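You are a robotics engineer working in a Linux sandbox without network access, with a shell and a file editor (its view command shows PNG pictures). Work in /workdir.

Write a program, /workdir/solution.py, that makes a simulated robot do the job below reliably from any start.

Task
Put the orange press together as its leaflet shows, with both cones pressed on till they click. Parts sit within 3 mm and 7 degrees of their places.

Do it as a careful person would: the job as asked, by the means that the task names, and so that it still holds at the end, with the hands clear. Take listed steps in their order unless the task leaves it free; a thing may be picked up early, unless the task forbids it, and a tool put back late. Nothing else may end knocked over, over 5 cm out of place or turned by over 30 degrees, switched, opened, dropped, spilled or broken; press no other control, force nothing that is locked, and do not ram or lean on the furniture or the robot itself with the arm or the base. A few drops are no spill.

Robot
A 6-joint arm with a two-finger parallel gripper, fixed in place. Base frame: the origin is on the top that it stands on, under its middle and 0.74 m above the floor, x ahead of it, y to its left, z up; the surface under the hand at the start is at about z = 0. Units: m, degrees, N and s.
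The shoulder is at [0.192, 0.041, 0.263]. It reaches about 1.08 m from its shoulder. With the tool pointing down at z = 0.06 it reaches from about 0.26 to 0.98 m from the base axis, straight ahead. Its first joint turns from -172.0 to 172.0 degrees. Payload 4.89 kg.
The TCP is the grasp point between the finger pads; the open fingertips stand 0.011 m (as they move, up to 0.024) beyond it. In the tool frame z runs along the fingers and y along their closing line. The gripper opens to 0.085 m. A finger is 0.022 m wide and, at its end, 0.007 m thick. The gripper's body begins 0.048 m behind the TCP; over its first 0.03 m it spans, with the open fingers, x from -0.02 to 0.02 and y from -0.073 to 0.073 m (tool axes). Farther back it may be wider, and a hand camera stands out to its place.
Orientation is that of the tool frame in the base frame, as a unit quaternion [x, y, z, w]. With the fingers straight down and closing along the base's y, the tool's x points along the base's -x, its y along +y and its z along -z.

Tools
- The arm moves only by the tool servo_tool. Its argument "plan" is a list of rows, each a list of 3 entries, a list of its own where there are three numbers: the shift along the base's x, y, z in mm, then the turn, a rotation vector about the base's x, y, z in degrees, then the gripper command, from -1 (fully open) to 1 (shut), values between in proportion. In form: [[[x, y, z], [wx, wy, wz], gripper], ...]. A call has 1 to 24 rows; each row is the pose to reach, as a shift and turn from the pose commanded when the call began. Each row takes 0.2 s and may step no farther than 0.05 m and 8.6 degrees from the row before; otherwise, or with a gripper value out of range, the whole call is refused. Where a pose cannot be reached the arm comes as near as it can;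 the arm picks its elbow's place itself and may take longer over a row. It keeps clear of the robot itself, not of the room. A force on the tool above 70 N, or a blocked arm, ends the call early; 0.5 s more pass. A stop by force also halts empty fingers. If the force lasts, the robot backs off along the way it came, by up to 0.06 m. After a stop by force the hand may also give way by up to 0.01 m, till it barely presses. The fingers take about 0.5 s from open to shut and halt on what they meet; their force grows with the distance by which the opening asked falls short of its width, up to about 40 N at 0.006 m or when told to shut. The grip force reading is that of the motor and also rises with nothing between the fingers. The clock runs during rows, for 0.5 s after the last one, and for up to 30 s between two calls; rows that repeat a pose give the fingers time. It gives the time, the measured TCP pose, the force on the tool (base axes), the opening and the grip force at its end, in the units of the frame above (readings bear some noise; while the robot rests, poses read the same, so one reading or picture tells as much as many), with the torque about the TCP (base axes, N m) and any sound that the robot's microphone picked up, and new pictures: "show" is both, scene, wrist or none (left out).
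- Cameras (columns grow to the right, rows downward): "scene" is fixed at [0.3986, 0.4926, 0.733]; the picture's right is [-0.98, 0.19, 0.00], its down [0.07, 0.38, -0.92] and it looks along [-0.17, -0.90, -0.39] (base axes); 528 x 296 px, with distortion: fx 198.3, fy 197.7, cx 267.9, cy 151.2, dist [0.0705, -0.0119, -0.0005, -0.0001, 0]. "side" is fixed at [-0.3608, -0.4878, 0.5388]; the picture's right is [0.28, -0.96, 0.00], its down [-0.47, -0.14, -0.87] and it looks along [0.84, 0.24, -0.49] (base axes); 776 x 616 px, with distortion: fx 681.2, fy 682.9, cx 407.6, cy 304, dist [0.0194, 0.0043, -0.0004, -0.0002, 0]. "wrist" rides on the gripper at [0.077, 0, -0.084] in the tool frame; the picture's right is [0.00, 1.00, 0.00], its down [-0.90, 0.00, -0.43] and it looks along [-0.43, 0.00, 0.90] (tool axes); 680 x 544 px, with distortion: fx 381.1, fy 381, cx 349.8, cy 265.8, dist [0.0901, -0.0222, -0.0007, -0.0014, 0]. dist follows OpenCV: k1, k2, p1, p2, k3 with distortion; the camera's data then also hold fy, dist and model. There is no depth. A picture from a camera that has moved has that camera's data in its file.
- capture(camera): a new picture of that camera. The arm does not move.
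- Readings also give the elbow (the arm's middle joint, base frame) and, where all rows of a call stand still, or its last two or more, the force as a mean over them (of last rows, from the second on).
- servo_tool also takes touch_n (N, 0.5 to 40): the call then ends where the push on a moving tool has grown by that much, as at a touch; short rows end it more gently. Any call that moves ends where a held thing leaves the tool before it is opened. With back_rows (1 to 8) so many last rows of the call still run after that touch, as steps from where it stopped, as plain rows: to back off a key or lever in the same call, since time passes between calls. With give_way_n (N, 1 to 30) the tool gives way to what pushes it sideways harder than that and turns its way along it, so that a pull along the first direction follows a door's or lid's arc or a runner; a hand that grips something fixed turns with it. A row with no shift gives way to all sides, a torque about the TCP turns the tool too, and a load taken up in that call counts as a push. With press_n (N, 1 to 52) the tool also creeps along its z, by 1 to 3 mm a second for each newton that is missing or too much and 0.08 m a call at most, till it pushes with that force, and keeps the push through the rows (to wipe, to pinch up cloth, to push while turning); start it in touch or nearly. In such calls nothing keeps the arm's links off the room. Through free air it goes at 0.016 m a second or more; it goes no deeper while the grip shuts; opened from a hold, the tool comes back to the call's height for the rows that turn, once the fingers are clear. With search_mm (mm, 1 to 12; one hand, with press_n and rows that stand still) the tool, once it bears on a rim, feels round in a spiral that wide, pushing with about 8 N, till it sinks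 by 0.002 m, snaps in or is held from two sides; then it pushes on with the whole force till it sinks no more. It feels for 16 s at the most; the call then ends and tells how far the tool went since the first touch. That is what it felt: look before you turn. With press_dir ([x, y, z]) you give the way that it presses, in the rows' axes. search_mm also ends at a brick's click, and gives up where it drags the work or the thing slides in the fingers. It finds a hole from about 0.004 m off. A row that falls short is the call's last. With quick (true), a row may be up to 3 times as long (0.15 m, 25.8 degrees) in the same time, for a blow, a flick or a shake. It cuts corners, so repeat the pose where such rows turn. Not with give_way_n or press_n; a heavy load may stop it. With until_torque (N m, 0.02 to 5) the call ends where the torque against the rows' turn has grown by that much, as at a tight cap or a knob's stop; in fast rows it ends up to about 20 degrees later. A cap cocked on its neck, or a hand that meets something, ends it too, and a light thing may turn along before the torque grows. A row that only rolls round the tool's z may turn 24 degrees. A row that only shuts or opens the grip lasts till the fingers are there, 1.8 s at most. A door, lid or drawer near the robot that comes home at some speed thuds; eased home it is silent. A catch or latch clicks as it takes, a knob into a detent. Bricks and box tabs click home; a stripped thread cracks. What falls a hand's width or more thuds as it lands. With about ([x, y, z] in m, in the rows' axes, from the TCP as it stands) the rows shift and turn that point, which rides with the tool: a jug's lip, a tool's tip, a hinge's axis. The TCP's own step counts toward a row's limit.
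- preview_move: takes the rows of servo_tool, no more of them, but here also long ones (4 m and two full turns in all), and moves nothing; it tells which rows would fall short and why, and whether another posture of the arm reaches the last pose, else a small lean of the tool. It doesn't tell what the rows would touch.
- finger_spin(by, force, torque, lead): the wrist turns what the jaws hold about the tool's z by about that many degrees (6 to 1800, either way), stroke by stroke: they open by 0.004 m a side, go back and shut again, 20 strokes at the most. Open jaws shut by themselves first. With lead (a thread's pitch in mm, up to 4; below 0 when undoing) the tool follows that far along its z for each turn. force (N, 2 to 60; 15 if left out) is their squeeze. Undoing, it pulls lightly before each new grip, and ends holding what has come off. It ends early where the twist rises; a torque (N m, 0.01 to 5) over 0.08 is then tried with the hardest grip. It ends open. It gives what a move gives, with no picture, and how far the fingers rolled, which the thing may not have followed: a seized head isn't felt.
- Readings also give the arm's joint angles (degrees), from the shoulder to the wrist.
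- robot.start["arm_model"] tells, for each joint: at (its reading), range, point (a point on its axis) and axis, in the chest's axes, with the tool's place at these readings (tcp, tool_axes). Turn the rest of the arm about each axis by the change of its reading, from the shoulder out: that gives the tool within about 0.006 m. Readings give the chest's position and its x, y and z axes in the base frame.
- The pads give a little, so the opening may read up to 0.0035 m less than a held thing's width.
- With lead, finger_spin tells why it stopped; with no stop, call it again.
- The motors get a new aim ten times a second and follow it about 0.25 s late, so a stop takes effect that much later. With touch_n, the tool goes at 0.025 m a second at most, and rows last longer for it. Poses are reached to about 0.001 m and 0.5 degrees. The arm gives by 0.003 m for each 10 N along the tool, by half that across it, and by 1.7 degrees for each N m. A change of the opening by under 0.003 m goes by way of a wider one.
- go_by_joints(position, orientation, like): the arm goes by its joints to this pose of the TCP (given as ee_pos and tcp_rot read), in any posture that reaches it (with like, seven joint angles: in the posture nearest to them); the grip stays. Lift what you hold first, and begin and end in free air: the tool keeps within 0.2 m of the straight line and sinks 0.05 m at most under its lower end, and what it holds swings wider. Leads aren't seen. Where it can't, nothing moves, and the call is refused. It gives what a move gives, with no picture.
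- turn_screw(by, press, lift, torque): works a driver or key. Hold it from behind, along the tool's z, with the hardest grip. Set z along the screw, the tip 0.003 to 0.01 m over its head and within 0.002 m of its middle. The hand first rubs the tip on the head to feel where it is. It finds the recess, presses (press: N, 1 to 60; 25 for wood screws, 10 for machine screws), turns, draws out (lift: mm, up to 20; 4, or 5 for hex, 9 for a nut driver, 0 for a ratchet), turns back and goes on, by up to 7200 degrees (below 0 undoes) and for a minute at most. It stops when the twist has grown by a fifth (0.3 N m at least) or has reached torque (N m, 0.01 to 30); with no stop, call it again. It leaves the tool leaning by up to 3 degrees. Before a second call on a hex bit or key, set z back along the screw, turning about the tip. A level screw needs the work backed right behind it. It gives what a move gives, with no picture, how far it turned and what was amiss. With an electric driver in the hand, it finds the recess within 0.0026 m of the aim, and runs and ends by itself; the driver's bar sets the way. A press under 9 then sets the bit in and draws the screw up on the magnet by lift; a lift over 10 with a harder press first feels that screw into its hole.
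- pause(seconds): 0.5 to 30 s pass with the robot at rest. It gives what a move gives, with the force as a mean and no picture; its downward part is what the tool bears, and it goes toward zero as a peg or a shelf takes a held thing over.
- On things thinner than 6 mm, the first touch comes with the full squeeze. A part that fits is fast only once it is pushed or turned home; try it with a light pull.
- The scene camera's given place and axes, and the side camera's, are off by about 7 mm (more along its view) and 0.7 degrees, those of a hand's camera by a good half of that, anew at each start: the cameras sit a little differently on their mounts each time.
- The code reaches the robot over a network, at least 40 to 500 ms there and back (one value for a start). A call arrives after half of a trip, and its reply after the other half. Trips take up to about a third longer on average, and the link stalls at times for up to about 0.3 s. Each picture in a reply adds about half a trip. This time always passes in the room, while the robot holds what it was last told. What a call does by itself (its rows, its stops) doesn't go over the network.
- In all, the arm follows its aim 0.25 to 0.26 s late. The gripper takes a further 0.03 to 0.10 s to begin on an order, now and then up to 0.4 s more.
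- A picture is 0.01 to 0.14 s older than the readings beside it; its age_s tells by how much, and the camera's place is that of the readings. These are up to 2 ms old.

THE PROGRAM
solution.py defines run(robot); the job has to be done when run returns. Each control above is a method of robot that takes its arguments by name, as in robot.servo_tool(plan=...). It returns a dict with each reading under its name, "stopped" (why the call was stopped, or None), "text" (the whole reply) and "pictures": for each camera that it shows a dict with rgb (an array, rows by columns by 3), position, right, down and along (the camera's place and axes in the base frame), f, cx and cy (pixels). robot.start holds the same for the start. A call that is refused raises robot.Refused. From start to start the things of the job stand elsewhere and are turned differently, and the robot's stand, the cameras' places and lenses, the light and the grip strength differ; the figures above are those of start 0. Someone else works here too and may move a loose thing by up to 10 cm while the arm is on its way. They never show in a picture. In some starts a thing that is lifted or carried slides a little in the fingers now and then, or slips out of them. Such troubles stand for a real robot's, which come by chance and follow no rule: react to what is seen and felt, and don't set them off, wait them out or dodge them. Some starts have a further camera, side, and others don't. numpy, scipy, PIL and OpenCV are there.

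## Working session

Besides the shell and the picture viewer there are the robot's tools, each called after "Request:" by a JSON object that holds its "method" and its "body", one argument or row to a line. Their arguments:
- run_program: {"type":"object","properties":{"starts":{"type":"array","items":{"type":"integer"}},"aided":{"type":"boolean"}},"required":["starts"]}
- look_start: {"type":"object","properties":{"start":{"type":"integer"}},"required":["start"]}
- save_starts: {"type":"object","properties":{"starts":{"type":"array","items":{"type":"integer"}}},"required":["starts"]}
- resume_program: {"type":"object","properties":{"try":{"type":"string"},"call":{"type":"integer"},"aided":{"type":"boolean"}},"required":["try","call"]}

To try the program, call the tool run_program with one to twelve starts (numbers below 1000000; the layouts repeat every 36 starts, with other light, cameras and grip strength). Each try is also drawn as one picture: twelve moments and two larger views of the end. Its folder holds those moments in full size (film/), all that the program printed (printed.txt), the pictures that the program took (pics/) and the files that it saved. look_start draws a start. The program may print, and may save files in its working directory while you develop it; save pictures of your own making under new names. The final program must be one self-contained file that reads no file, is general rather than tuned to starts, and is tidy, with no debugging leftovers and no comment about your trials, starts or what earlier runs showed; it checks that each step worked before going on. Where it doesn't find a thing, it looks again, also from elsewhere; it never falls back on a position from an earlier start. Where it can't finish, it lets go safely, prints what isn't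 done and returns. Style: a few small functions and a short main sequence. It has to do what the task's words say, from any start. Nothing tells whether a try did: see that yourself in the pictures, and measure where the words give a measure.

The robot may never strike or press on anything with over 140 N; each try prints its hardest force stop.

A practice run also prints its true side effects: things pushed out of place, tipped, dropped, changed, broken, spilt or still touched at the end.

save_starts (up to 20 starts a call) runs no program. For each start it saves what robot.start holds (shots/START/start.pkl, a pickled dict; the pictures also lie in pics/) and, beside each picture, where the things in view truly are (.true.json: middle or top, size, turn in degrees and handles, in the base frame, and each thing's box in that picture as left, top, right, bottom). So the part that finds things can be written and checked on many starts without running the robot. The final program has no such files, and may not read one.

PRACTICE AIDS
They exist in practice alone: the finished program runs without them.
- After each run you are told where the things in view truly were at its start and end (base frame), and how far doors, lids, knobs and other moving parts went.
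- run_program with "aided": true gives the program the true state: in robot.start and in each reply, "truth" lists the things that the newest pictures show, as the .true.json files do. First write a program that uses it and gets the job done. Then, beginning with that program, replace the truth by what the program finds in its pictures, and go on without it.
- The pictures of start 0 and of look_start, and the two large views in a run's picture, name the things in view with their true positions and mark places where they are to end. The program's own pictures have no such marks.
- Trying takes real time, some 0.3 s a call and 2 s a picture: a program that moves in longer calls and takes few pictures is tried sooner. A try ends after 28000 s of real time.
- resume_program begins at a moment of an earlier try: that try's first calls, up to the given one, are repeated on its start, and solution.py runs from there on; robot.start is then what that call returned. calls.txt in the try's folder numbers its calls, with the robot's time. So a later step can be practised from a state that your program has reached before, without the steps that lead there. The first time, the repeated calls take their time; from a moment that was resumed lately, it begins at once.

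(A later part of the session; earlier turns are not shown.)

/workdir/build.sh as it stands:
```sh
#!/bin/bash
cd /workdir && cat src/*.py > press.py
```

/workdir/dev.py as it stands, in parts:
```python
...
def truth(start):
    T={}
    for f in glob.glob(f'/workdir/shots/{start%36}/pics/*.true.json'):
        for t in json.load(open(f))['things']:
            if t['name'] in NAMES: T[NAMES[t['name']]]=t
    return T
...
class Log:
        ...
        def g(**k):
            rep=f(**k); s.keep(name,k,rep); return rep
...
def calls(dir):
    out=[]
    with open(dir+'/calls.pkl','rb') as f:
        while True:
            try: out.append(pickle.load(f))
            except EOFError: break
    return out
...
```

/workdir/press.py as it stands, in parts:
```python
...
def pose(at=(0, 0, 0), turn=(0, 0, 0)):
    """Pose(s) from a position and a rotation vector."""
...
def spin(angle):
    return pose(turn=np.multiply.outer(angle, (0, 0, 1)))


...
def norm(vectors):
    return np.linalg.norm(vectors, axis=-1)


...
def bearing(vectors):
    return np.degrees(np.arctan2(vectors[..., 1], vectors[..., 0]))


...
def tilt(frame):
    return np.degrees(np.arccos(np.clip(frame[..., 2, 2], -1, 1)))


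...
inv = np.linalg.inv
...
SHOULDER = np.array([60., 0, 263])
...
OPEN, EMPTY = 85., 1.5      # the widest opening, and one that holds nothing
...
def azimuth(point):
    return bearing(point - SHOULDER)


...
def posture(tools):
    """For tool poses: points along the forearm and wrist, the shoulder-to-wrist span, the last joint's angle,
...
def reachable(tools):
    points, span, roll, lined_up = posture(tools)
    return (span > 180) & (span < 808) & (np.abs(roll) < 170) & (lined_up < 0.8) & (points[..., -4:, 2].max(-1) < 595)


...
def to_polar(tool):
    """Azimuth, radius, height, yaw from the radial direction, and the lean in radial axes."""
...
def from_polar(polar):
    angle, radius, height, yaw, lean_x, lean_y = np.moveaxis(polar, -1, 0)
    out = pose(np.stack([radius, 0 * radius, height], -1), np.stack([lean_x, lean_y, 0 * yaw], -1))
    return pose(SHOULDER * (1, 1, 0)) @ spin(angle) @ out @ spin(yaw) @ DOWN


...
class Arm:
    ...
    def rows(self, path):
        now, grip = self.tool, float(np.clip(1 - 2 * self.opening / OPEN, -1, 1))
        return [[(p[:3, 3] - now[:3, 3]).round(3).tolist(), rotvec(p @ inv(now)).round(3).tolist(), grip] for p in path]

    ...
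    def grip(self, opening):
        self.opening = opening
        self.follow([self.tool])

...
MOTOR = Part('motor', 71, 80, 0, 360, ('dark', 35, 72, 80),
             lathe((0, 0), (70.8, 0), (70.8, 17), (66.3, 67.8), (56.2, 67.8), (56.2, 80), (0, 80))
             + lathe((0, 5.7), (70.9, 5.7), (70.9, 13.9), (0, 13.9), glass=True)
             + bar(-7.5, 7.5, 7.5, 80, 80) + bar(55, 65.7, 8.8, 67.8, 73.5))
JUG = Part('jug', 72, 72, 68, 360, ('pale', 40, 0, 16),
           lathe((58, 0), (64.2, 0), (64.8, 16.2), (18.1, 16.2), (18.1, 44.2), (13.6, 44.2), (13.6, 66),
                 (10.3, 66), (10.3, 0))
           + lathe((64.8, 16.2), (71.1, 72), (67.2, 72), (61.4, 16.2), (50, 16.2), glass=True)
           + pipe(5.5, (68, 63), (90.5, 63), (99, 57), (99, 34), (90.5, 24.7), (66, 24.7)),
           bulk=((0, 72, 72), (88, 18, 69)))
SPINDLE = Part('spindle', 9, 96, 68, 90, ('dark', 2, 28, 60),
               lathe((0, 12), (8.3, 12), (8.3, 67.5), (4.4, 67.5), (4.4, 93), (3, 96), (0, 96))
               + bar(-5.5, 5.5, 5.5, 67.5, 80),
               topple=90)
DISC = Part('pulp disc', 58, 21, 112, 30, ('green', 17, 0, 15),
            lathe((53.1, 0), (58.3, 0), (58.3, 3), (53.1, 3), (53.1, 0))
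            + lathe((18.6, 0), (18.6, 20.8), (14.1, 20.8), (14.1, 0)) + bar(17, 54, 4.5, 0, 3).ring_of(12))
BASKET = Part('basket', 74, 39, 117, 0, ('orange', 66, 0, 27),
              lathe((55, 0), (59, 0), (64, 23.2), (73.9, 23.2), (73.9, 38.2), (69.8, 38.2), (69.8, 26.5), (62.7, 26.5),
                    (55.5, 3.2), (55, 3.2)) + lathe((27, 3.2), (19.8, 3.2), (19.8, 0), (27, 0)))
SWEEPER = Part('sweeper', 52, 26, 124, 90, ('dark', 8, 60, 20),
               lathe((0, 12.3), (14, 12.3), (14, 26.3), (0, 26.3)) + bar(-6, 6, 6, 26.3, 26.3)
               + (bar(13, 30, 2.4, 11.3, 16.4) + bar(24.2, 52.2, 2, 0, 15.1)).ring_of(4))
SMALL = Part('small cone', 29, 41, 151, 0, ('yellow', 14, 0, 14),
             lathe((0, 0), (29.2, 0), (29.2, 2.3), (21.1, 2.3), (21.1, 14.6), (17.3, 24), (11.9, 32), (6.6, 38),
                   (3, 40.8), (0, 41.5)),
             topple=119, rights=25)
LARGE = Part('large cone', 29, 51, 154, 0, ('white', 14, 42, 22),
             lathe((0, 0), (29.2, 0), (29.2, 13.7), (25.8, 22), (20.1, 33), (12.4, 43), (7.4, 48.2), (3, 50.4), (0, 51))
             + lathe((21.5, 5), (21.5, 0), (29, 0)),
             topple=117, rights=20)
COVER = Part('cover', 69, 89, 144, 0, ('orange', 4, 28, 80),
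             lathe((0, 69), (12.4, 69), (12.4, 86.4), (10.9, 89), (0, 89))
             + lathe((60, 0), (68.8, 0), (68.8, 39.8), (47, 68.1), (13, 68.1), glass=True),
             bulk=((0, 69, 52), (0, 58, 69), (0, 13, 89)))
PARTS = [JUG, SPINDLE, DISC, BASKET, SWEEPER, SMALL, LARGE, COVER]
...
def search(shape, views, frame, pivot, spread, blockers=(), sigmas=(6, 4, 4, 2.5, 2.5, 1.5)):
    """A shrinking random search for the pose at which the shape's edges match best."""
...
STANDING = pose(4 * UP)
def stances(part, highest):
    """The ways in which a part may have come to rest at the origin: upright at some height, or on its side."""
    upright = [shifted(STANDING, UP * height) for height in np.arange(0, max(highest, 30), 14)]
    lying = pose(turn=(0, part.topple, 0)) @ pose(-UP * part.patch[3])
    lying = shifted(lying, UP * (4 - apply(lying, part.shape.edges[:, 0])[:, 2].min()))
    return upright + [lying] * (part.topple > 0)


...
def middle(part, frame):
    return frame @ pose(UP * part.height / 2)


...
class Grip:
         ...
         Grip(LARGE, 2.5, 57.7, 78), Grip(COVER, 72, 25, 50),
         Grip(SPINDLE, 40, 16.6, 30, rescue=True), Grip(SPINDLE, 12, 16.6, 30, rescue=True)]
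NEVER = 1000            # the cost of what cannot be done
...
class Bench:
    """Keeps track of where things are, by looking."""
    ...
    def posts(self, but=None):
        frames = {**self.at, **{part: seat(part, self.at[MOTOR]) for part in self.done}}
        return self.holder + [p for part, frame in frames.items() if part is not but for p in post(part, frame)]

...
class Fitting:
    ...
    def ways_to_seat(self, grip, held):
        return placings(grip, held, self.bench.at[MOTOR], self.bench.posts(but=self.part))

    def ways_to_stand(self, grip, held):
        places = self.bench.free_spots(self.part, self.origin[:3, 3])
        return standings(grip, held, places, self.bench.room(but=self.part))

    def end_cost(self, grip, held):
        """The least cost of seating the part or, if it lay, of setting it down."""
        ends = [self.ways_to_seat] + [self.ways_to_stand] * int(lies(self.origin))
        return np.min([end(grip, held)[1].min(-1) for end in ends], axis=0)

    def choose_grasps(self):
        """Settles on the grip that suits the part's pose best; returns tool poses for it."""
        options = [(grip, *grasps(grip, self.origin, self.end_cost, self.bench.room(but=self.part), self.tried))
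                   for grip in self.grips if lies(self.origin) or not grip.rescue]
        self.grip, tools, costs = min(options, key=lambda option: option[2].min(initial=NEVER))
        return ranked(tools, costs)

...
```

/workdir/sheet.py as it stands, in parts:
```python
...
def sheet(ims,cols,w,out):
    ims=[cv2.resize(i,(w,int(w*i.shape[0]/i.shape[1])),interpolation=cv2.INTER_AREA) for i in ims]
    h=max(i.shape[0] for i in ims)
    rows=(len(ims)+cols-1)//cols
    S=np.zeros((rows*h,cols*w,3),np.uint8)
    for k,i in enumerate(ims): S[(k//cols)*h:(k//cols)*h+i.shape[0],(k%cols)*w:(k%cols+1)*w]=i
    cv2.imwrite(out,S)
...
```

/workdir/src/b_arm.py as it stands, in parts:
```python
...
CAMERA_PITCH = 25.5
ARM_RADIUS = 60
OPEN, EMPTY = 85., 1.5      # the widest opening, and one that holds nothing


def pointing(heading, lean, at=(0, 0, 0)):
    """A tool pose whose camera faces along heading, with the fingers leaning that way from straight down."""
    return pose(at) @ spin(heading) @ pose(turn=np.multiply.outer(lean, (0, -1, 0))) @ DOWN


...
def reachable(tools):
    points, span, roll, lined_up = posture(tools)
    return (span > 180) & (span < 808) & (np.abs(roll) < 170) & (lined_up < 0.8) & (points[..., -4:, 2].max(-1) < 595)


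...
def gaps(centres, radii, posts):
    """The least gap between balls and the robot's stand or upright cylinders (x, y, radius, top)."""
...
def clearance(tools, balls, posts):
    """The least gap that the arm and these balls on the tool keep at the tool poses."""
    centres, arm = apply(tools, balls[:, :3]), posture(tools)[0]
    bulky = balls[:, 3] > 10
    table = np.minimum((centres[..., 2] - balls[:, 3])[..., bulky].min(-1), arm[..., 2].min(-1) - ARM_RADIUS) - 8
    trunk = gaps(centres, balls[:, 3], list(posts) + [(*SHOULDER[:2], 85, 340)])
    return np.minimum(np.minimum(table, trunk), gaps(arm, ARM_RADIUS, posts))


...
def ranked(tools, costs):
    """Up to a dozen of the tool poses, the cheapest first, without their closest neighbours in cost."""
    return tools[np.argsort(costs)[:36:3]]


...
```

Request:
{"method": "resume_program", "body": {
  "try": "027_start128",
  "call": 210
}}

```text
start 128: the program ran to its end; ended at 411 s after 18 calls; force stops 0; side effects: none; picture: runs/029_start128/film.png
truly, at the start (base frame, m): press motor middle [0.428, -0.351, 0.04], turned 178.0 degrees; juice jug middle [0.569, -0.155, 0.042], turned -172.0 degrees; drive spindle middle [0.27, -0.267, 0.056], turned -178.0 degrees; pulp disc middle [0.841, -0.355, 0.019], turned -3.0 degrees; strainer basket middle [0.228, -0.461, 0.027], turned 1.0 degrees; pulp sweeper middle [0.658, -0.341, 0.021], turned 8.0 degrees; dust cover middle [0.091, -0.289, 0.053], turned -178.0 degrees; small cone middle [0.071, -0.405, 0.029], turned -86.0 degrees; large cone middle [0.846, -0.237, 0.034], turned 158.0 degrees; parts board middle [0.173, -0.356, 0.016], turned -178.0 degrees
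truly, at the end (base frame, m): press motor middle [0.428, -0.351, 0.04], turned 178.0 degrees; juice jug middle [0.41, -0.351, 0.104], turned 178.0 degrees; drive spindle middle [0.428, -0.351, 0.116], turned -93.0 degrees; pulp disc middle [0.428, -0.351, 0.123], turned -30.0 degrees; strainer basket middle [0.429, -0.351, 0.136], turned 26.0 degrees; pulp sweeper middle [0.428, -0.351, 0.137], turned -3.0 degrees; dust cover middle [0.091, -0.289, 0.053], turned -178.0 degrees; small cone middle [0.071, -0.406, 0.029], turned -90.0 degrees; large cone middle [0.846, -0.237, 0.034], turned 158.0 degrees; parts board middle [0.173, -0.356, 0.016], turned -178.0 degrees

[0, 0, 0, -40, 0, 0] every row is in reach
[0, 0, 0, 40, 0, 0] every row is in reach
[0, 40, 0, 0, 0, 0] every row is in reach
[0, -40, 0, 0, 0, 0] would fall short: row 1, 2, 3, 4, 5, 6, 7, 8 (row 1: the arm would meet the robot's body; short by 0.005 m and 0.0 degrees; no clear posture reaches the last pose from here; it does with the tool turn
[0, 0, 40, 0, 0, 0] would fall short: row 1, 2, 3, 4, 5, 6, 7, 8 (row 1: the arm would meet the robot's body; short by 0.005 m and 0.0 degrees; no clear posture reaches the last pose from here; it does with the tool turn
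[0, 0, -40, 0, 0, 0] every row is in reach
[20, 0, 0, 0, 0, 0] every row is in reach
[-20, 0, 0, 0, 0, 0] would fall short: row 1, 2, 3, 4, 5, 6, 7, 8 (row 1: the arm would meet the robot's body; short by 0.018 m and 2.0 degrees; no clear posture reaches the last pose from here; it does with the tool turn
[0, 0, 0, 0, 0, 15] every row is in reach
[0, 0, 0, 0, 0, -15] would fall short: row 2, 3, 4, 5, 6, 7, 8 (row 2: the arm would meet the robot's body; short by 0.001 m and 4.0 degrees; no clear posture reaches the last pose from here; it does with the tool turned 
[0, 0, 0, 0, 15, 0] would fall short: row 2, 3, 4, 5, 6, 7, 8 (row 2: the arm would meet the robot's body; short by 0.001 m and 4.0 degrees; no clear posture reaches the last pose from here; it does with the tool turned 
[0, 0, 0, 0, -15, 0] every row is in reach
[0, 40, 0, 0, 0, 0] then yaw every row is in reach
[0, 0, 40, 0, 0, 0] then yaw would fall short: row 1, 2, 3, 4, 5, 6, 7, 8, 9, 10, 11, 12, 13, 14, 15, 16 (row 1: the arm would meet the robot's body; short by 0.005 m and 0.0 degrees; no clear posture reaches the last pose from h
[0, 0, -40, 0, 0, 0] then yaw every row is in reach
[20, 0, 0, 0, 0, 0] then yaw every row is in reach
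[-10, 0, 0, 0, 0, 0] then yaw would fall short: row 1, 2, 3, 4, 5, 6, 7, 8, 9, 10, 11, 12, 13, 14, 15, 16 (row 1: the arm would meet the robot's body; short by 0.009 m and 1.0 degrees; no clear posture reaches the last pose from h
```

```bash
cd /workdir && cat > solution.py <<'E'
import sys,re; sys.path.insert(0,'/workdir')
from press import *
def q(tool):
    pts=posture(tool)[0]; e=pts[0]-SHOULDER; w=pts[-1]
    first=azimuth(w)-np.degrees(np.arcsin(133/norm((w-SHOULDER)[:2])))
    out=np.array([np.cos(np.radians(first)),np.sin(np.radians(first)),0])
    return np.array([first,np.degrees(np.arctan2(e@out,e[2])),posture(tool)[1],*pts[0][:2]])
def run(robot):
    np.set_printoptions(suppress=True,precision=1,linewidth=200)
    arm=Arm(robot); arm.grip(OPEN); p0=to_polar(arm.tool); print(q(arm.tool))
    for z in (140,300):
      for az in (-130,-115,-100,-90,-80,-70,-60,-45,-20,20,60,90):
        a=np.array([p0[0],600,140,0,0,0]); b=np.array([az,600,z,0,0,0])
        lo,hi=280,600
        for it in range(2):
            rs=np.linspace(hi,lo,18)
            P=[a,*np.linspace(a,b,6)[1:]]+[[az,r,z,0,0,0] for r in rs]
            t=robot.preview_move(plan=arm.rows(from_polar(np.array(P,float))))['text']
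            m=re.search(r'short: row (\d+).*?\(row \d+: (.*?);',t)
            if not m: break
            k=int(m[1])-7
            if k<1: break
            hi,lo=rs[k-1],rs[k]
        print(z,az,round(hi),q(from_polar(np.array([az,hi,z,0,0,0.]))),(m[1],m[2][-22:]) if m else '')
E
```

```text
(no output)
```

Request:
{"method": "resume_program", "body": {
  "try": "027_start128",
  "call": 210
}}

```text
start 128: the program ran to its end; ended at 413 s after 29 calls; force stops 0; side effects: none; picture: runs/030_start128/film.png
truly, at the start (base frame, m): press motor middle [0.428, -0.351, 0.04], turned 178.0 degrees; juice jug middle [0.569, -0.155, 0.042], turned -172.0 degrees; drive spindle middle [0.27, -0.267, 0.056], turned -178.0 degrees; pulp disc middle [0.841, -0.355, 0.019], turned -3.0 degrees; strainer basket middle [0.228, -0.461, 0.027], turned 1.0 degrees; pulp sweeper middle [0.658, -0.341, 0.021], turned 8.0 degrees; dust cover middle [0.091, -0.289, 0.053], turned -178.0 degrees; small cone middle [0.071, -0.405, 0.029], turned -86.0 degrees; large cone middle [0.846, -0.237, 0.034], turned 158.0 degrees; parts board middle [0.173, -0.356, 0.016], turned -178.0 degrees
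truly, at the end (base frame, m): press motor middle [0.428, -0.351, 0.04], turned 178.0 degrees; juice jug middle [0.41, -0.351, 0.104], turned 178.0 degrees; drive spindle middle [0.428, -0.351, 0.116], turned -93.0 degrees; pulp disc middle [0.428, -0.351, 0.123], turned -30.0 degrees; strainer basket middle [0.429, -0.351, 0.136], turned 26.0 degrees; pulp sweeper middle [0.428, -0.351, 0.137], turned -3.0 degrees; dust cover middle [0.091, -0.289, 0.053], turned -178.0 degrees; small cone middle [0.071, -0.406, 0.029], turned -90.0 degrees; large cone middle [0.846, -0.237, 0.034], turned 158.0 degrees; parts board middle [0.173, -0.356, 0.016], turned -178.0 degrees
[-107.6    5.   303.9   48.8  -35.4]
140 -130 600 [-142.8   26.8  499.5  -92.9 -116. ] ('3', " meet the robot's body")
140 -115 600 [-127.8   26.8  499.5  -57.6 -151.6] ('3', " meet the robot's body")
140 -100 600 [-112.8   26.8  499.5  -14.4 -176.9] ('5', " meet the robot's body")
140 -90 411 [-108.9    5.5  312.1   46.7  -38.8] ('9', " meet the robot's body")
140 -80 600 [ -92.8   26.8  499.5   50.6 -191.7] 
140 -70 600 [ -82.8   26.8  499.5   84.  -190.4] 
140 -60 600 [ -72.8   26.8  499.5  116.7 -183.3] 
140 -45 600 [ -57.8   26.8  499.5  162.2 -162.4] 
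140 -20 600 [ -32.8   26.8  499.5  221.3 -104. ] 
140 20 600 [  7.2  26.8 499.5 250.4  24. ] 
140 60 600 [ 47.2  26.8 499.5 190.4 140.8] 
140 90 600 [ 77.2  26.8 499.5 102.5 187.1] 
300 -130 600 [-142.8   15.7  559.6  -31.8  -69.7] ('2', " meet the robot's body")
300 -115 600 [-127.8   15.7  559.6  -10.7  -91.1] ('3', " meet the robot's body")
300 -100 600 [-112.8   15.7  559.6   15.3 -106.3] ('5', " meet the robot's body")
300 -90 424 [-108.3   -8.5  411.5   79.8   59.9] ('14', " meet the robot's body")
300 -80 600 [ -92.8   15.7  559.6   54.4 -115.1] 
300 -70 600 [ -82.8   15.7  559.6   74.4 -114.4] 
300 -60 600 [ -72.8   15.7  559.6   94.1 -110.1] 
300 -45 600 [-57.8  15.7 559.6 121.4 -97.6] 
300 -20 600 [-32.8  15.7 559.6 156.9 -62.5] 
300 20 600 [  7.2  15.7 559.6 174.4  14.4] 
300 60 355 [ 38.  -19.7 361.2 -52.9 -88.3] ('7', " meet the robot's body")
300 90 372 [  69.   -16.9  372.8   15.9 -115.1] ('10', " meet the robot's body")
```

```bash
cd /workdir && cat > solution.py <<'E'
import sys,re; sys.path.insert(0,'/workdir')
from press import *
def run(robot):
    arm=Arm(robot); p0=to_polar(arm.tool); out=[]
    for r,z in ((600,140),(420,140),(420,300),(800,100)):
        off=np.degrees(np.arcsin(133/r)); qs=np.arange(-100,-118,-1.)
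        P=[*np.linspace(p0,[-95+off,r,z,0,0,0],7)[1:]]+[[q+off,r,z,0,0,0] for q in qs]
        t=robot.preview_move(plan=arm.rows(from_polar(np.array(P,float))))['text']
        m=re.search(r'short: row (\d+)',t); out.append(float(qs[int(m[1])-7]) if m and int(m[1])>6 else m and m[1])
    print(out)
E
ls runs/027_start125/pics | tail -12; cat sheet.py | head -20
```

```text
381_wrist.json
381_wrist.png
384_wrist.json
384_wrist.png
390_wrist.json
390_wrist.png
393_wrist.json
393_wrist.png
398_wrist.json
398_wrist.png
401_wrist.json
401_wrist.png
import cv2,numpy as np,pickle,sys
def sheet(ims,cols,w,out):
    ims=[cv2.resize(i,(w,int(w*i.shape[0]/i.shape[1])),interpolation=cv2.INTER_AREA) for i in ims]
    h=max(i.shape[0] for i in ims)
    rows=(len(ims)+cols-1)//cols
    S=np.zeros((rows*h,cols*w,3),np.uint8)
    for k,i in enumerate(ims): S[(k//cols)*h:(k//cols)*h+i.shape[0],(k%cols)*w:(k%cols+1)*w]=i
    cv2.imwrite(out,S)
if __name__=='__main__':
    for c,ss,cols,w,o in [('side',[2,6,9,14,20,23,27,29,35],3,600,'s_side.png'),('wrist',[2,6,9,14,20,23,27,29,35],3,560,'s_wrist.png')]:
        ims=[]
        for s in ss:
            i=cv2.imread(f'shots/{s}/pics/000_{c}.png'); cv2.putText(i,str(s),(10,30),0,1,(0,0,255),2); ims.append(i)
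        sheet(ims,cols,w,o)
```

Request:
{"method": "run_program", "body": {
  "starts": [0,5,20]
}}

```text
start 0: the program ran to its end; ended at 1 s after 4 calls; force stops 0; side effects: none; picture: runs/031_start0/film.png
truly, at the start (base frame, m): press motor middle [0.53, -0.334, 0.04], turned 180.0 degrees; juice jug middle [0.752, -0.166, 0.042], turned 76.0 degrees; drive spindle middle [0.375, -0.249, 0.056], turned 180.0 degrees; pulp disc middle [0.873, -0.407, 0.019], turned -179.0 degrees; strainer basket middle [0.337, -0.455, 0.027], turned 155.0 degrees; pulp sweeper middle [0.701, -0.375, 0.021], turned 68.0 degrees; dust cover middle [0.195, -0.264, 0.053], turned 180.0 degrees; small cone middle [0.122, -0.504, 0.025], turned 80.0 degrees; large cone middle [1.056, -0.326, 0.026], turned -35.0 degrees; parts board middle [0.275, -0.334, 0.016], turned 180.0 degrees
truly, at the end (base frame, m): press motor middle [0.53, -0.334, 0.04], turned 180.0 degrees; juice jug middle [0.752, -0.166, 0.042], turned 76.0 degrees; drive spindle middle [0.375, -0.249, 0.056], turned 180.0 degrees; pulp disc middle [0.873, -0.407, 0.019], turned -179.0 degrees; strainer basket middle [0.337, -0.455, 0.027], turned 155.0 degrees; pulp sweeper middle [0.701, -0.375, 0.021], turned 68.0 degrees; dust cover middle [0.195, -0.264, 0.053], turned 180.0 degrees; small cone middle [0.122, -0.504, 0.025], turned 80.0 degrees; large cone middle [1.056, -0.326, 0.026], turned -35.0 degrees; parts board middle [0.275, -0.334, 0.016], turned 180.0 degrees
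[-111.0, -111.0, -108.0, None]

start 5: the program ran to its end; ended at 0 s after 4 calls; force stops 0; side effects: none; picture: runs/031_start5/film.png
truly, at the start (base frame, m): press motor middle [0.485, -0.373, 0.04], turned 87.0 degrees; juice jug middle [0.693, -0.168, 0.042], turned 49.0 degrees; drive spindle middle [0.331, -0.271, 0.056], turned 176.0 degrees; pulp disc middle [0.825, -0.414, 0.019], turned -180.0 degrees; strainer basket middle [0.281, -0.51, 0.026], turned -108.0 degrees; pulp sweeper middle [0.66, -0.419, 0.021], turned -160.0 degrees; dust cover middle [0.151, -0.275, 0.053], turned 176.0 degrees; small cone middle [0.268, -0.355, 0.029], turned -149.0 degrees; large cone middle [0.984, -0.338, 0.026], turned 177.0 degrees; parts board middle [0.226, -0.35, 0.016], turned 176.0 degrees
truly, at the end (base frame, m): press motor middle [0.485, -0.373, 0.04], turned 87.0 degrees; juice jug middle [0.693, -0.168, 0.042], turned 49.0 degrees; drive spindle middle [0.331, -0.271, 0.056], turned 176.0 degrees; pulp disc middle [0.825, -0.414, 0.019], turned -180.0 degrees; strainer basket middle [0.281, -0.51, 0.026], turned -108.0 degrees; pulp sweeper middle [0.66, -0.419, 0.021], turned -160.0 degrees; dust cover middle [0.151, -0.275, 0.053], turned 176.0 degrees; small cone middle [0.268, -0.355, 0.029], turned -149.0 degrees; large cone middle [0.984, -0.338, 0.026], turned 177.0 degrees; parts board middle [0.226, -0.35, 0.016], turned 176.0 degrees
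[-111.0, -111.0, -108.0, None]

start 20: the program ran to its end; ended at 0 s after 4 calls; force stops 0; side effects: none; picture: runs/031_start20/film.png
truly, at the start (base frame, m): press motor middle [0.428, -0.351, 0.04], turned 178.0 degrees; juice jug middle [0.569, -0.155, 0.042], turned -172.0 degrees; drive spindle middle [0.27, -0.267, 0.056], turned -178.0 degrees; pulp disc middle [0.841, -0.355, 0.019], turned -3.0 degrees; strainer basket middle [0.228, -0.461, 0.027], turned 1.0 degrees; pulp sweeper middle [0.658, -0.341, 0.021], turned 8.0 degrees; dust cover middle [0.091, -0.289, 0.053], turned -178.0 degrees; small cone middle [0.071, -0.405, 0.029], turned -86.0 degrees; large cone middle [0.846, -0.237, 0.034], turned 158.0 degrees; parts board middle [0.173, -0.356, 0.016], turned -178.0 degrees
truly, at the end (base frame, m): press motor middle [0.428, -0.351, 0.04], turned 178.0 degrees; juice jug middle [0.569, -0.155, 0.042], turned -172.0 degrees; drive spindle middle [0.27, -0.267, 0.056], turned -178.0 degrees; pulp disc middle [0.841, -0.355, 0.019], turned -3.0 degrees; strainer basket middle [0.228, -0.461, 0.027], turned 1.0 degrees; pulp sweeper middle [0.658, -0.341, 0.021], turned 8.0 degrees; dust cover middle [0.091, -0.289, 0.053], turned -178.0 degrees; small cone middle [0.071, -0.405, 0.029], turned -86.0 degrees; large cone middle [0.846, -0.237, 0.034], turned 158.0 degrees; parts board middle [0.173, -0.356, 0.016], turned -178.0 degrees
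[-111.0, -111.0, -108.0, None]
```

```bash
cd /workdir && cat > solution.py <<'E'
import sys,re; sys.path.insert(0,'/workdir')
from press import *
def run(robot):
    arm=Arm(robot); p0=to_polar(arm.tool)
    for z in (20,140,300):
      out=[]
      for r in (300,340,400,500,600,700,780,860):
        off=np.degrees(np.arcsin(133/r)); t0=from_polar(np.array([0,r,z,0,0,0.])); e=posture(t0)[0][0]-SHOULDER
        if not reachable(t0): continue
        q2=np.degrees(np.arctan2(norm(e[:2])*np.sign(e[0]),e[2])); res=[]
        for qs in (np.arange(-94,-130,-2.),np.arange(0,108,6.)):
            P=[*np.linspace(p0,[qs[0]+off,r,z,0,0,0],7)[1:]]+[[q+off,r,z,0,0,0] for q in qs]
            t=robot.preview_move(plan=arm.rows(from_polar(np.array(P,float))))['text']
            m=re.search(r'short: row (\d+)',t); res.append(int(qs[int(m[1])-7]) if m and int(m[1])>6 else m and 'r'+m[1])
        out.append(f'r{r} q2={q2:.0f} {res}')
      print(z,'; '.join(out))
E
python3 - <<'E'
import cv2,sheet
sheet.sheet([cv2.imread(f'/workdir/runs/027_start125/pics/{n}_wrist.png') for n in (398,401)]+[cv2.imread('/workdir/start0/pics/000_side.png')],3,480,'/workdir/a.png')
E
```

```text
(no output)
```

Request:
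{"method": "run_program", "body": {
  "starts": [0]
}}

```text
start 0: the program ran to its end; ended at 17 s after 46 calls; force stops 0; side effects: none; picture: runs/032_start0/film.png
truly, at the start (base frame, m): press motor middle [0.53, -0.334, 0.04], turned 180.0 degrees; juice jug middle [0.752, -0.166, 0.042], turned 76.0 degrees; drive spindle middle [0.375, -0.249, 0.056], turned 180.0 degrees; pulp disc middle [0.873, -0.407, 0.019], turned -179.0 degrees; strainer basket middle [0.337, -0.455, 0.027], turned 155.0 degrees; pulp sweeper middle [0.701, -0.375, 0.021], turned 68.0 degrees; dust cover middle [0.195, -0.264, 0.053], turned 180.0 degrees; small cone middle [0.122, -0.504, 0.025], turned 80.0 degrees; large cone middle [1.056, -0.326, 0.026], turned -35.0 degrees; parts board middle [0.275, -0.334, 0.016], turned 180.0 degrees
truly, at the end (base frame, m): press motor middle [0.53, -0.334, 0.04], turned 180.0 degrees; juice jug middle [0.752, -0.166, 0.042], turned 76.0 degrees; drive spindle middle [0.375, -0.249, 0.056], turned 180.0 degrees; pulp disc middle [0.873, -0.407, 0.019], turned -179.0 degrees; strainer basket middle [0.337, -0.455, 0.027], turned 155.0 degrees; pulp sweeper middle [0.701, -0.375, 0.021], turned 68.0 degrees; dust cover middle [0.195, -0.264, 0.053], turned 180.0 degrees; small cone middle [0.122, -0.504, 0.025], turned 80.0 degrees; large cone middle [1.056, -0.326, 0.026], turned -35.0 degrees; parts board middle [0.275, -0.334, 0.016], turned 180.0 degrees
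20 r340 q2=24 [-106, None]; r400 q2=26 [-110, None]; r500 q2=32 [-112, None]; r600 q2=40 [-118, None]; r700 q2=48 [-128, None]; r780 q2=57 [None, None]; r860 q2=68 [None, None]
140 r300 q2=-12 [-114, None]; r340 q2=-5 [-108, None]; r400 q2=4 [-108, None]; r500 q2=16 [-114, None]; r600 q2=27 [-112, None]; r700 q2=38 [-116, None]; r780 q2=48 [-126, None]; r860 q2=60 [None, None]
300 r300 q2=-30 [-112, 36]; r340 q2=-22 [-110, 36]; r400 q2=-12 [-108, None]; r500 q2=2 [-116, None]; r600 q2=16 [-112, None]; r700 q2=29 [-112, None]; r780 q2=41 [-118, None]; r860 q2=58 [None, None]
```

View /workdir/a.png

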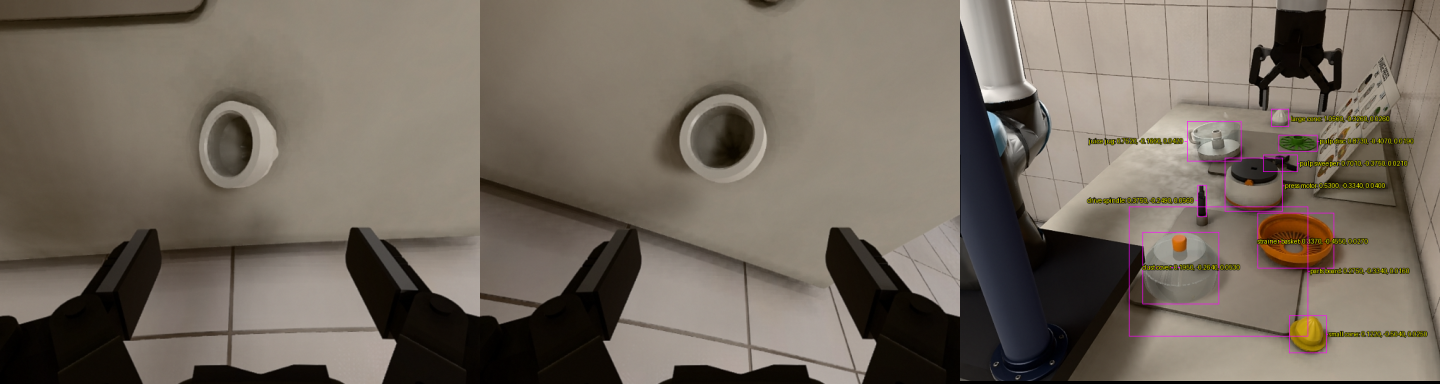

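```bash
cd /workdir && python3 - <<'E'
from press import *
from scipy.optimize import least_squares
D=[(20,340,-105),(20,400,-109),(20,500,-111),(20,600,-117),(20,700,-127),(140,300,-113),(140,340,-107),(140,400,-107),(140,500,-113),(140,600,-111),(140,700,-115),(140,780,-125),(300,300,-111),(300,340,-109),(300,400,-107),(300,500,-115),(300,600,-111),(300,700,-111),(300,780,-117),(300,300,33),(300,340,33),(300,372,69)]
T=from_polar(np.array([[q+np.degrees(np.arcsin(133/r)),r,z,0,0,0] for z,r,q in D])); P=posture(T)[0]
def f(v): return norm(P[...,:2]-v[:2]).min(-1)-v[2]
for x0 in ([-130,-180,110],[-100,-200,90],[-200,-150,150]):
    s=least_squares(f,x0); print(s.x.round(),s.fun.round())
print(f([-125,-185,0]).round())
# start poses of all layouts
import dev
L=[]
for s in range(36):
    for n,t in dev.truth(s).items():
        p=1000*np.array(t['middle']); 
        if azimuth(p)<-80: L.append((s,n,p[:2].round().tolist(),round(azimuth(p)-np.degrees(np.arcsin(133/norm(p[:2]-SHOULDER[:2]))))))
print(L)
E
cat slips.py; python3 slips.py 2>&1 | tail -25
```

```text
[ -85. -170.   82.] [ 14.  -0.  -6.  -7.  13.  -2.   7.   8. -15.  -5.  -7.  12.   3.  -0.
   9. -21.  -8.  -8.  -1. -19.  -0.  32.]
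[ -85. -170.   82.] [ 14.  -0.  -6.  -7.  13.  -2.   7.   7. -15.  -5.  -7.  13.   3.  -0.
   9. -21.  -8.  -8.  -1. -18.  -0.  32.]
[ -85. -170.   82.] [ 14.  -0.  -6.  -7.  13.  -2.   7.   8. -15.  -5.  -7.  12.   3.  -0.
   9. -21.  -8.  -8.  -1. -19.  -0.  32.]
[132. 115. 107.  84.  68. 123. 124. 124.  98. 107.  91.  72. 127. 117.
 123.  89. 107. 107.  86.  69. 108. 157.]
import sys,glob,dev,numpy as np
np.set_printoptions(suppress=True,precision=1,linewidth=200)
for d in sys.argv[1:]:
    C=dev.calls(d+'/log'); 
    for i,(n,name,k,r,tag) in enumerate(C):
        if r.get('stopped') and 'left the tool' in r['stopped']:
            j=i
            while not (C[j][3].get('width') and C[j-1][3].get('width') and C[j-1][3]['width']-C[j][3]['width']>0.012 and C[j][1]=='servo_tool' and len(C[j][2]['plan'])==1 and j<i): j-=1
            g=C[j][3]
            print(d,n,tag,'t since grip',round(r['time']-g['time'],1),'at',1000*np.array(r['ee_pos']),'grip at',1000*np.array(g['ee_pos']),'w',r['width'],r.get('heard'),[c[3].get('heard') for c in C[i+1:i+3]], r['stopped'][:20])Traceback (most recent call last):
  File "<stdin>", line 14, in <module>
KeyError: 'middle'
```

```bash
cd /workdir && python3 slips.py runs/0[12]*_start*/ 2>/dev/null | cut -c6-150 | tail -30; ls -d runs/*/log | wc -l; python3 - <<'E'
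from press import *
import dev
L=[]
for s in range(36):
    for n,t in dev.truth(s).items():
        p=1000*np.array(t.get('middle') or t.get('top')); 
        if azimuth(p)<-80: L.append((s,n,p[:2].round().tolist(),round(azimuth(p)-np.degrees(np.arcsin(133/norm(p[:2]-SHOULDER[:2]))))))
print(L)
E
```

```text
71Traceback (most recent call last):
  File "<stdin>", line 6, in <module>
TypeError: unsupported operand type(s) for *: 'int' and 'NoneType'
```

```bash
cd /workdir && cat > slips.py <<'E'
import sys,glob,dev,numpy as np
np.set_printoptions(suppress=True,precision=0,linewidth=200)
for d in sys.argv[1:]:
    try: C=dev.calls(d+'/log')
    except Exception: continue
    C=[c for c in C if c[1]=='servo_tool']; g=None
    for i,(n,name,k,r,tag) in enumerate(C):
        shut=k['plan'][-1][2]==1
        if shut and C[i-1][2]['plan'][-1][2]!=1: g=r
        if shut and g is not r and 'left the tool' in str(r.get('stopped')):
            print(d[5:],tag[:5],'dt',round(r['time']-g['time'],1),'dz',round(1000*(r['ee_pos'][2]-g['ee_pos'][2])),'dxy',round(1000*np.linalg.norm(np.subtract(r['ee_pos'],g['ee_pos'])[:2])),'call',i-[c[3] is g for c in C].index(True))
E
python3 slips.py runs/*_start* | tail -30; python3 - <<'E'
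from press import *
import dev
L=[]
for s in range(36):
    for n,t in dev.truth(s).items():
        v=[x for k,x in t.items() if isinstance(x,list) and len(x)==3][0]; p=1000*np.array(v)
        if azimuth(p)<-80: L.append((s,n,*p[:2].round().astype(int).tolist(),round(azimuth(p)-np.degrees(np.arcsin(133/norm(p[:2]-SHOULDER[:2]))))))
print(L)
E
```

```text
016_start1 jug dt 5.8 dz 119 dxy 130 call 2
016_start1 baske dt 5.0 dz 172 dxy 2 call 2
016_start15 baske dt 5.5 dz 181 dxy 1 call 2
016_start15 baske dt 4.0 dz 25 dxy 1 call 2
016_start15 small dt 4.3 dz 46 dxy 1 call 2
016_start17 baske dt 3.2 dz 25 dxy 1 call 2
020_start65 jug dt 13.0 dz 92 dxy 246 call 5
021_start36 small dt 6.8 dz 193 dxy 272 call 2
021_start40 jug dt 4.3 dz 114 dxy 43 call 2
023_start37 jug dt 4.1 dz 119 dxy 32 call 2
023_start38 spind dt 6.8 dz 262 dxy 116 call 2
024_start37 jug dt 4.1 dz 118 dxy 25 call 2
024_start37 small dt 7.9 dz 192 dxy 290 call 2
024_start37 large dt 8.1 dz 75 dxy 137 call 2
024_start39 large dt 6.1 dz 224 dxy 138 call 2
025_start72 small dt 8.1 dz 199 dxy 289 call 2
[(0, 'small', 122, -504, -98), (1, 'small', 94, -512, -101), (9, 'basket', 96, -389, -105), (12, 'small', 144, -511, -96), (13, 'small', 146, -488, -96), (16, 'small', 121, -467, -99), (20, 'cover', 91, -289, -111), (20, 'small', 71, -405, -108), (21, 'small', 74, -402, -107), (25, 'cover', 99, -325, -107), (26, 'small', 159, -564, -93), (28, 'small', 117, -490, -99)]
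```

```bash
cd /workdir && cat > ed.py <<'E'
def sub(f,a,b):
    f='/workdir/src/'+f; s=open(f).read(); assert s.count(a)==1,(f,a,s.count(a)); open(f,'w').write(s.replace(a,b))
E
python3 - <<'E'
from ed import sub
sub('b_arm.py',"ARM_RADIUS = 60\n","ARM_RADIUS = 60\nMAST = (-85, -170, 45, 1000)    # on the robot's stand: x, y, radius, top\n")
sub('b_arm.py',"""    return (span > 180) & (span < 808) & (np.abs(roll) < 170) & (lined_up < 0.8) & (points[..., -4:, 2].max(-1) < 595)
""","""    free = (points[..., -4:, 2].max(-1) < 595) & (norm(points[..., :2] - MAST[:2]).min(-1) > MAST[2] + ARM_RADIUS)
    return free & (span > 180) & (span < 808) & (np.abs(roll) < 170) & (lined_up < 0.8)
""")
sub('b_arm.py',"list(posts) + [(*SHOULDER[:2], 85, 340)])","[*posts, MAST, (*SHOULDER[:2], 85, 340)])")
sub('h_grasp.py',"""         Grip(SPINDLE, 40, 16.6, 30, rescue=True), Grip(SPINDLE, 12, 16.6, 30, rescue=True)]""",
"""         Grip(SPINDLE, 40, 16.6, 30, rescue=True), Grip(SPINDLE, 12, 16.6, 30, rescue=True),
         Grip(SMALL, -4, 57.7, 78, rescue=True), Grip(LARGE, 0, 57.7, 78, rescue=True)]""")
E
cat > t11.py <<'E'
"""Offline: which lying cones can be recovered, in how many regrasps (planner only)."""
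import sys,io,contextlib,dev
from press import *
import press
N={'motor':MOTOR,'jug':JUG,'spindle':SPINDLE,'disc':DISC,'basket':BASKET,'sweeper':SWEEPER,'small':SMALL,'large':LARGE,'cover':COVER}
class A: tool=pointing(0,0,(500,-200,300)); width=opening=85
def bench(s,part):
    b=Bench(A())
    for n,t in dev.truth(s).items():
        p=1000*np.array([x for k,x in t.items() if isinstance(x,list) and len(x)==3][0]); b.at[N[n]]=pose((p[0],p[1],0 if n=='motor' else 8))@spin(180)
    b.stood={p:f[:3,3] for p,f in b.at.items()}; b.holder=[(*b.at[SPINDLE][:2,3],13,32)]
    for p in PARTS[:PARTS.index(part)]: b.at.pop(p,None); b.done.append(p)
    return b
def attempt(b,part,frame):
    f=Fitting(b,part); log=[]
    for k in range(5):
        f.origin=b.at[part]=frame
        with contextlib.redirect_stdout(io.StringIO()): tools=f.choose_grasps()
        if not len(tools): return False,log+['none']
        f.tried.append(tools[0]); held=inv(tools[0])@frame; del b.at[part]
        if not f.end_cost(f.grip,held)<f.ways_to_seat(f.grip,held)[1].min(): return True,log+[f'seat{180-tilt(tools[0]):.0f}/{180-tilt(held):.0f}']
        t=ranked(*f.ways_to_stand(f.grip,held))[0]; frame=t@held; log.append(f"{'R' if f.grip.rescue else 'g'}{180-tilt(tools[0]):.0f}/{180-tilt(held):.0f}>{180-tilt(t):.0f}:{tilt(frame):.0f}")
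        mid=middle(part,frame)[:3,3]*(1,1,0)
        frame=pose(mid)@(STANDING if tilt(frame)<part.rights+6 else spin(bearing(frame[:3,2]))@stances(part,0)[-1])
    return False,log
if __name__=='__main__':
    rng=np.random.default_rng(int(sys.argv[1])); ok=0; n=int(sys.argv[2]); steps=[]
    for k in range(n):
        s=int(rng.integers(36)); part=[SMALL,LARGE][k%2]
        try: b=bench(s,part); o=b.stood[part]
        except KeyError: n-=1; continue
        m=b.at[MOTOR][:3,3]
        while True:
            at=(o+(m-o)*rng.uniform(0,1)*rng.integers(2)+rng.uniform(-110,110,3))*(1,1,0)
            if gaps(at[None],32,b.posts(but=part))>0 and at[0]<1090 and at[1]>-570 and at[1]<-90: break
        yaw=rng.uniform(0,360); r,log=attempt(b,part,pose(at)@spin(yaw+azimuth(at))@stances(part,0)[-1]); ok+=r; steps.append(len(log))
        if not r or len(log)>3 or '-v' in sys.argv: print(s,part.name[:5],at[:2].round(),round(yaw),'gap',gaps(at[None],0,b.posts(but=part)).round(),r,log)
    print(ok,n,np.bincount(steps))
E
./build.sh; time python3 t11.py 0 60
```

```text
Still running in the background as job /tmp/bash_jobs.1000/2c6c8c2cec00 (pid 2862).
```

```bash
cd /workdir && cat /tmp/bash_jobs.1000/2c6c8c2cec00/stdout; top -bn1 | head -12 | tail -6; kill -- -$(cat /tmp/bash_jobs.1000/2c6c8c2cec00/pid); export OMP_NUM_THREADS=1 OPENBLAS_NUM_THREADS=1; timeout 100 python3 -u -m cProfile -s cumtime t11.py 0 2 -v | head -24 | cut -c1-150
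```

```text
  PID USER      PR  NI    VIRT    RES    SHR S  %CPU  %MEM     TIME+ COMMAND
 2869 agent     20   0  478964  92024  45836 R  99.0   2.3  10:50.35 python3.13
 1347 root      20   0   22364  15836   5624 S   4.9   0.4   1:50.86 python3.13
    1 root      10 -10   67212  13036  10072 S   0.0   0.3   0:39.87 process_a+
    2 root      20   0       0      0      0 S   0.0   0.0   0:00.00 kthreadd
    3 root      20   0       0      0      0 S   0.0   0.0   0:00.00 pool_work+
30 small [ 411. -218.] 263 gap 71.0 True ['g29/90>65:25', 'seat0/0']
30 large [ 921. -178.] 10 gap 338.0 False ['none']
1 2 [0 1 1]
         580322 function calls (565682 primitive calls) in 11.646 seconds

   Ordered by: cumulative time

   ncalls  tottime  percall  cumtime  percall filename:lineno(function)
    381/1    0.005    0.000   11.646   11.646 {built-in method builtins.exec}
        1    0.001    0.001   11.646   11.646 t11.py:1(<module>)
        2    0.000    0.000   10.654    5.327 t11.py:14(attempt)
        3    0.000    0.000    9.576    3.192 press.py:1097(choose_grasps)
        5    0.007    0.001    9.571    1.914 press.py:869(grasps)
        7    0.002    0.000    8.388    1.198 press.py:1092(end_cost)
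       20    0.012    0.001    7.614    0.381 press.py:159(clearance)
       52    1.594    0.031    7.375    0.142 press.py:142(gaps)
        6    0.004    0.001    5.631    0.939 press.py:1088(ways_to_stand)
        6    1.861    0.310    5.613    0.935 press.py:859(standings)
     3506    5.102    0.001    5.102    0.001 {method 'reduce' of 'numpy.ufunc' objects}
        9    0.000    0.000    3.255    0.362 press.py:1085(ways_to_seat)
        9    0.014    0.002    3.250    0.361 press.py:851(placings)
      865    0.003    0.000    2.877    0.003 {method 'max' of 'numpy.ndarray' objects}
      876    0.002    0.000    2.874    0.003 _methods.py:41(_amax)
     2131    0.012    0.000    2.733    0.001 press.py:53(norm)
```

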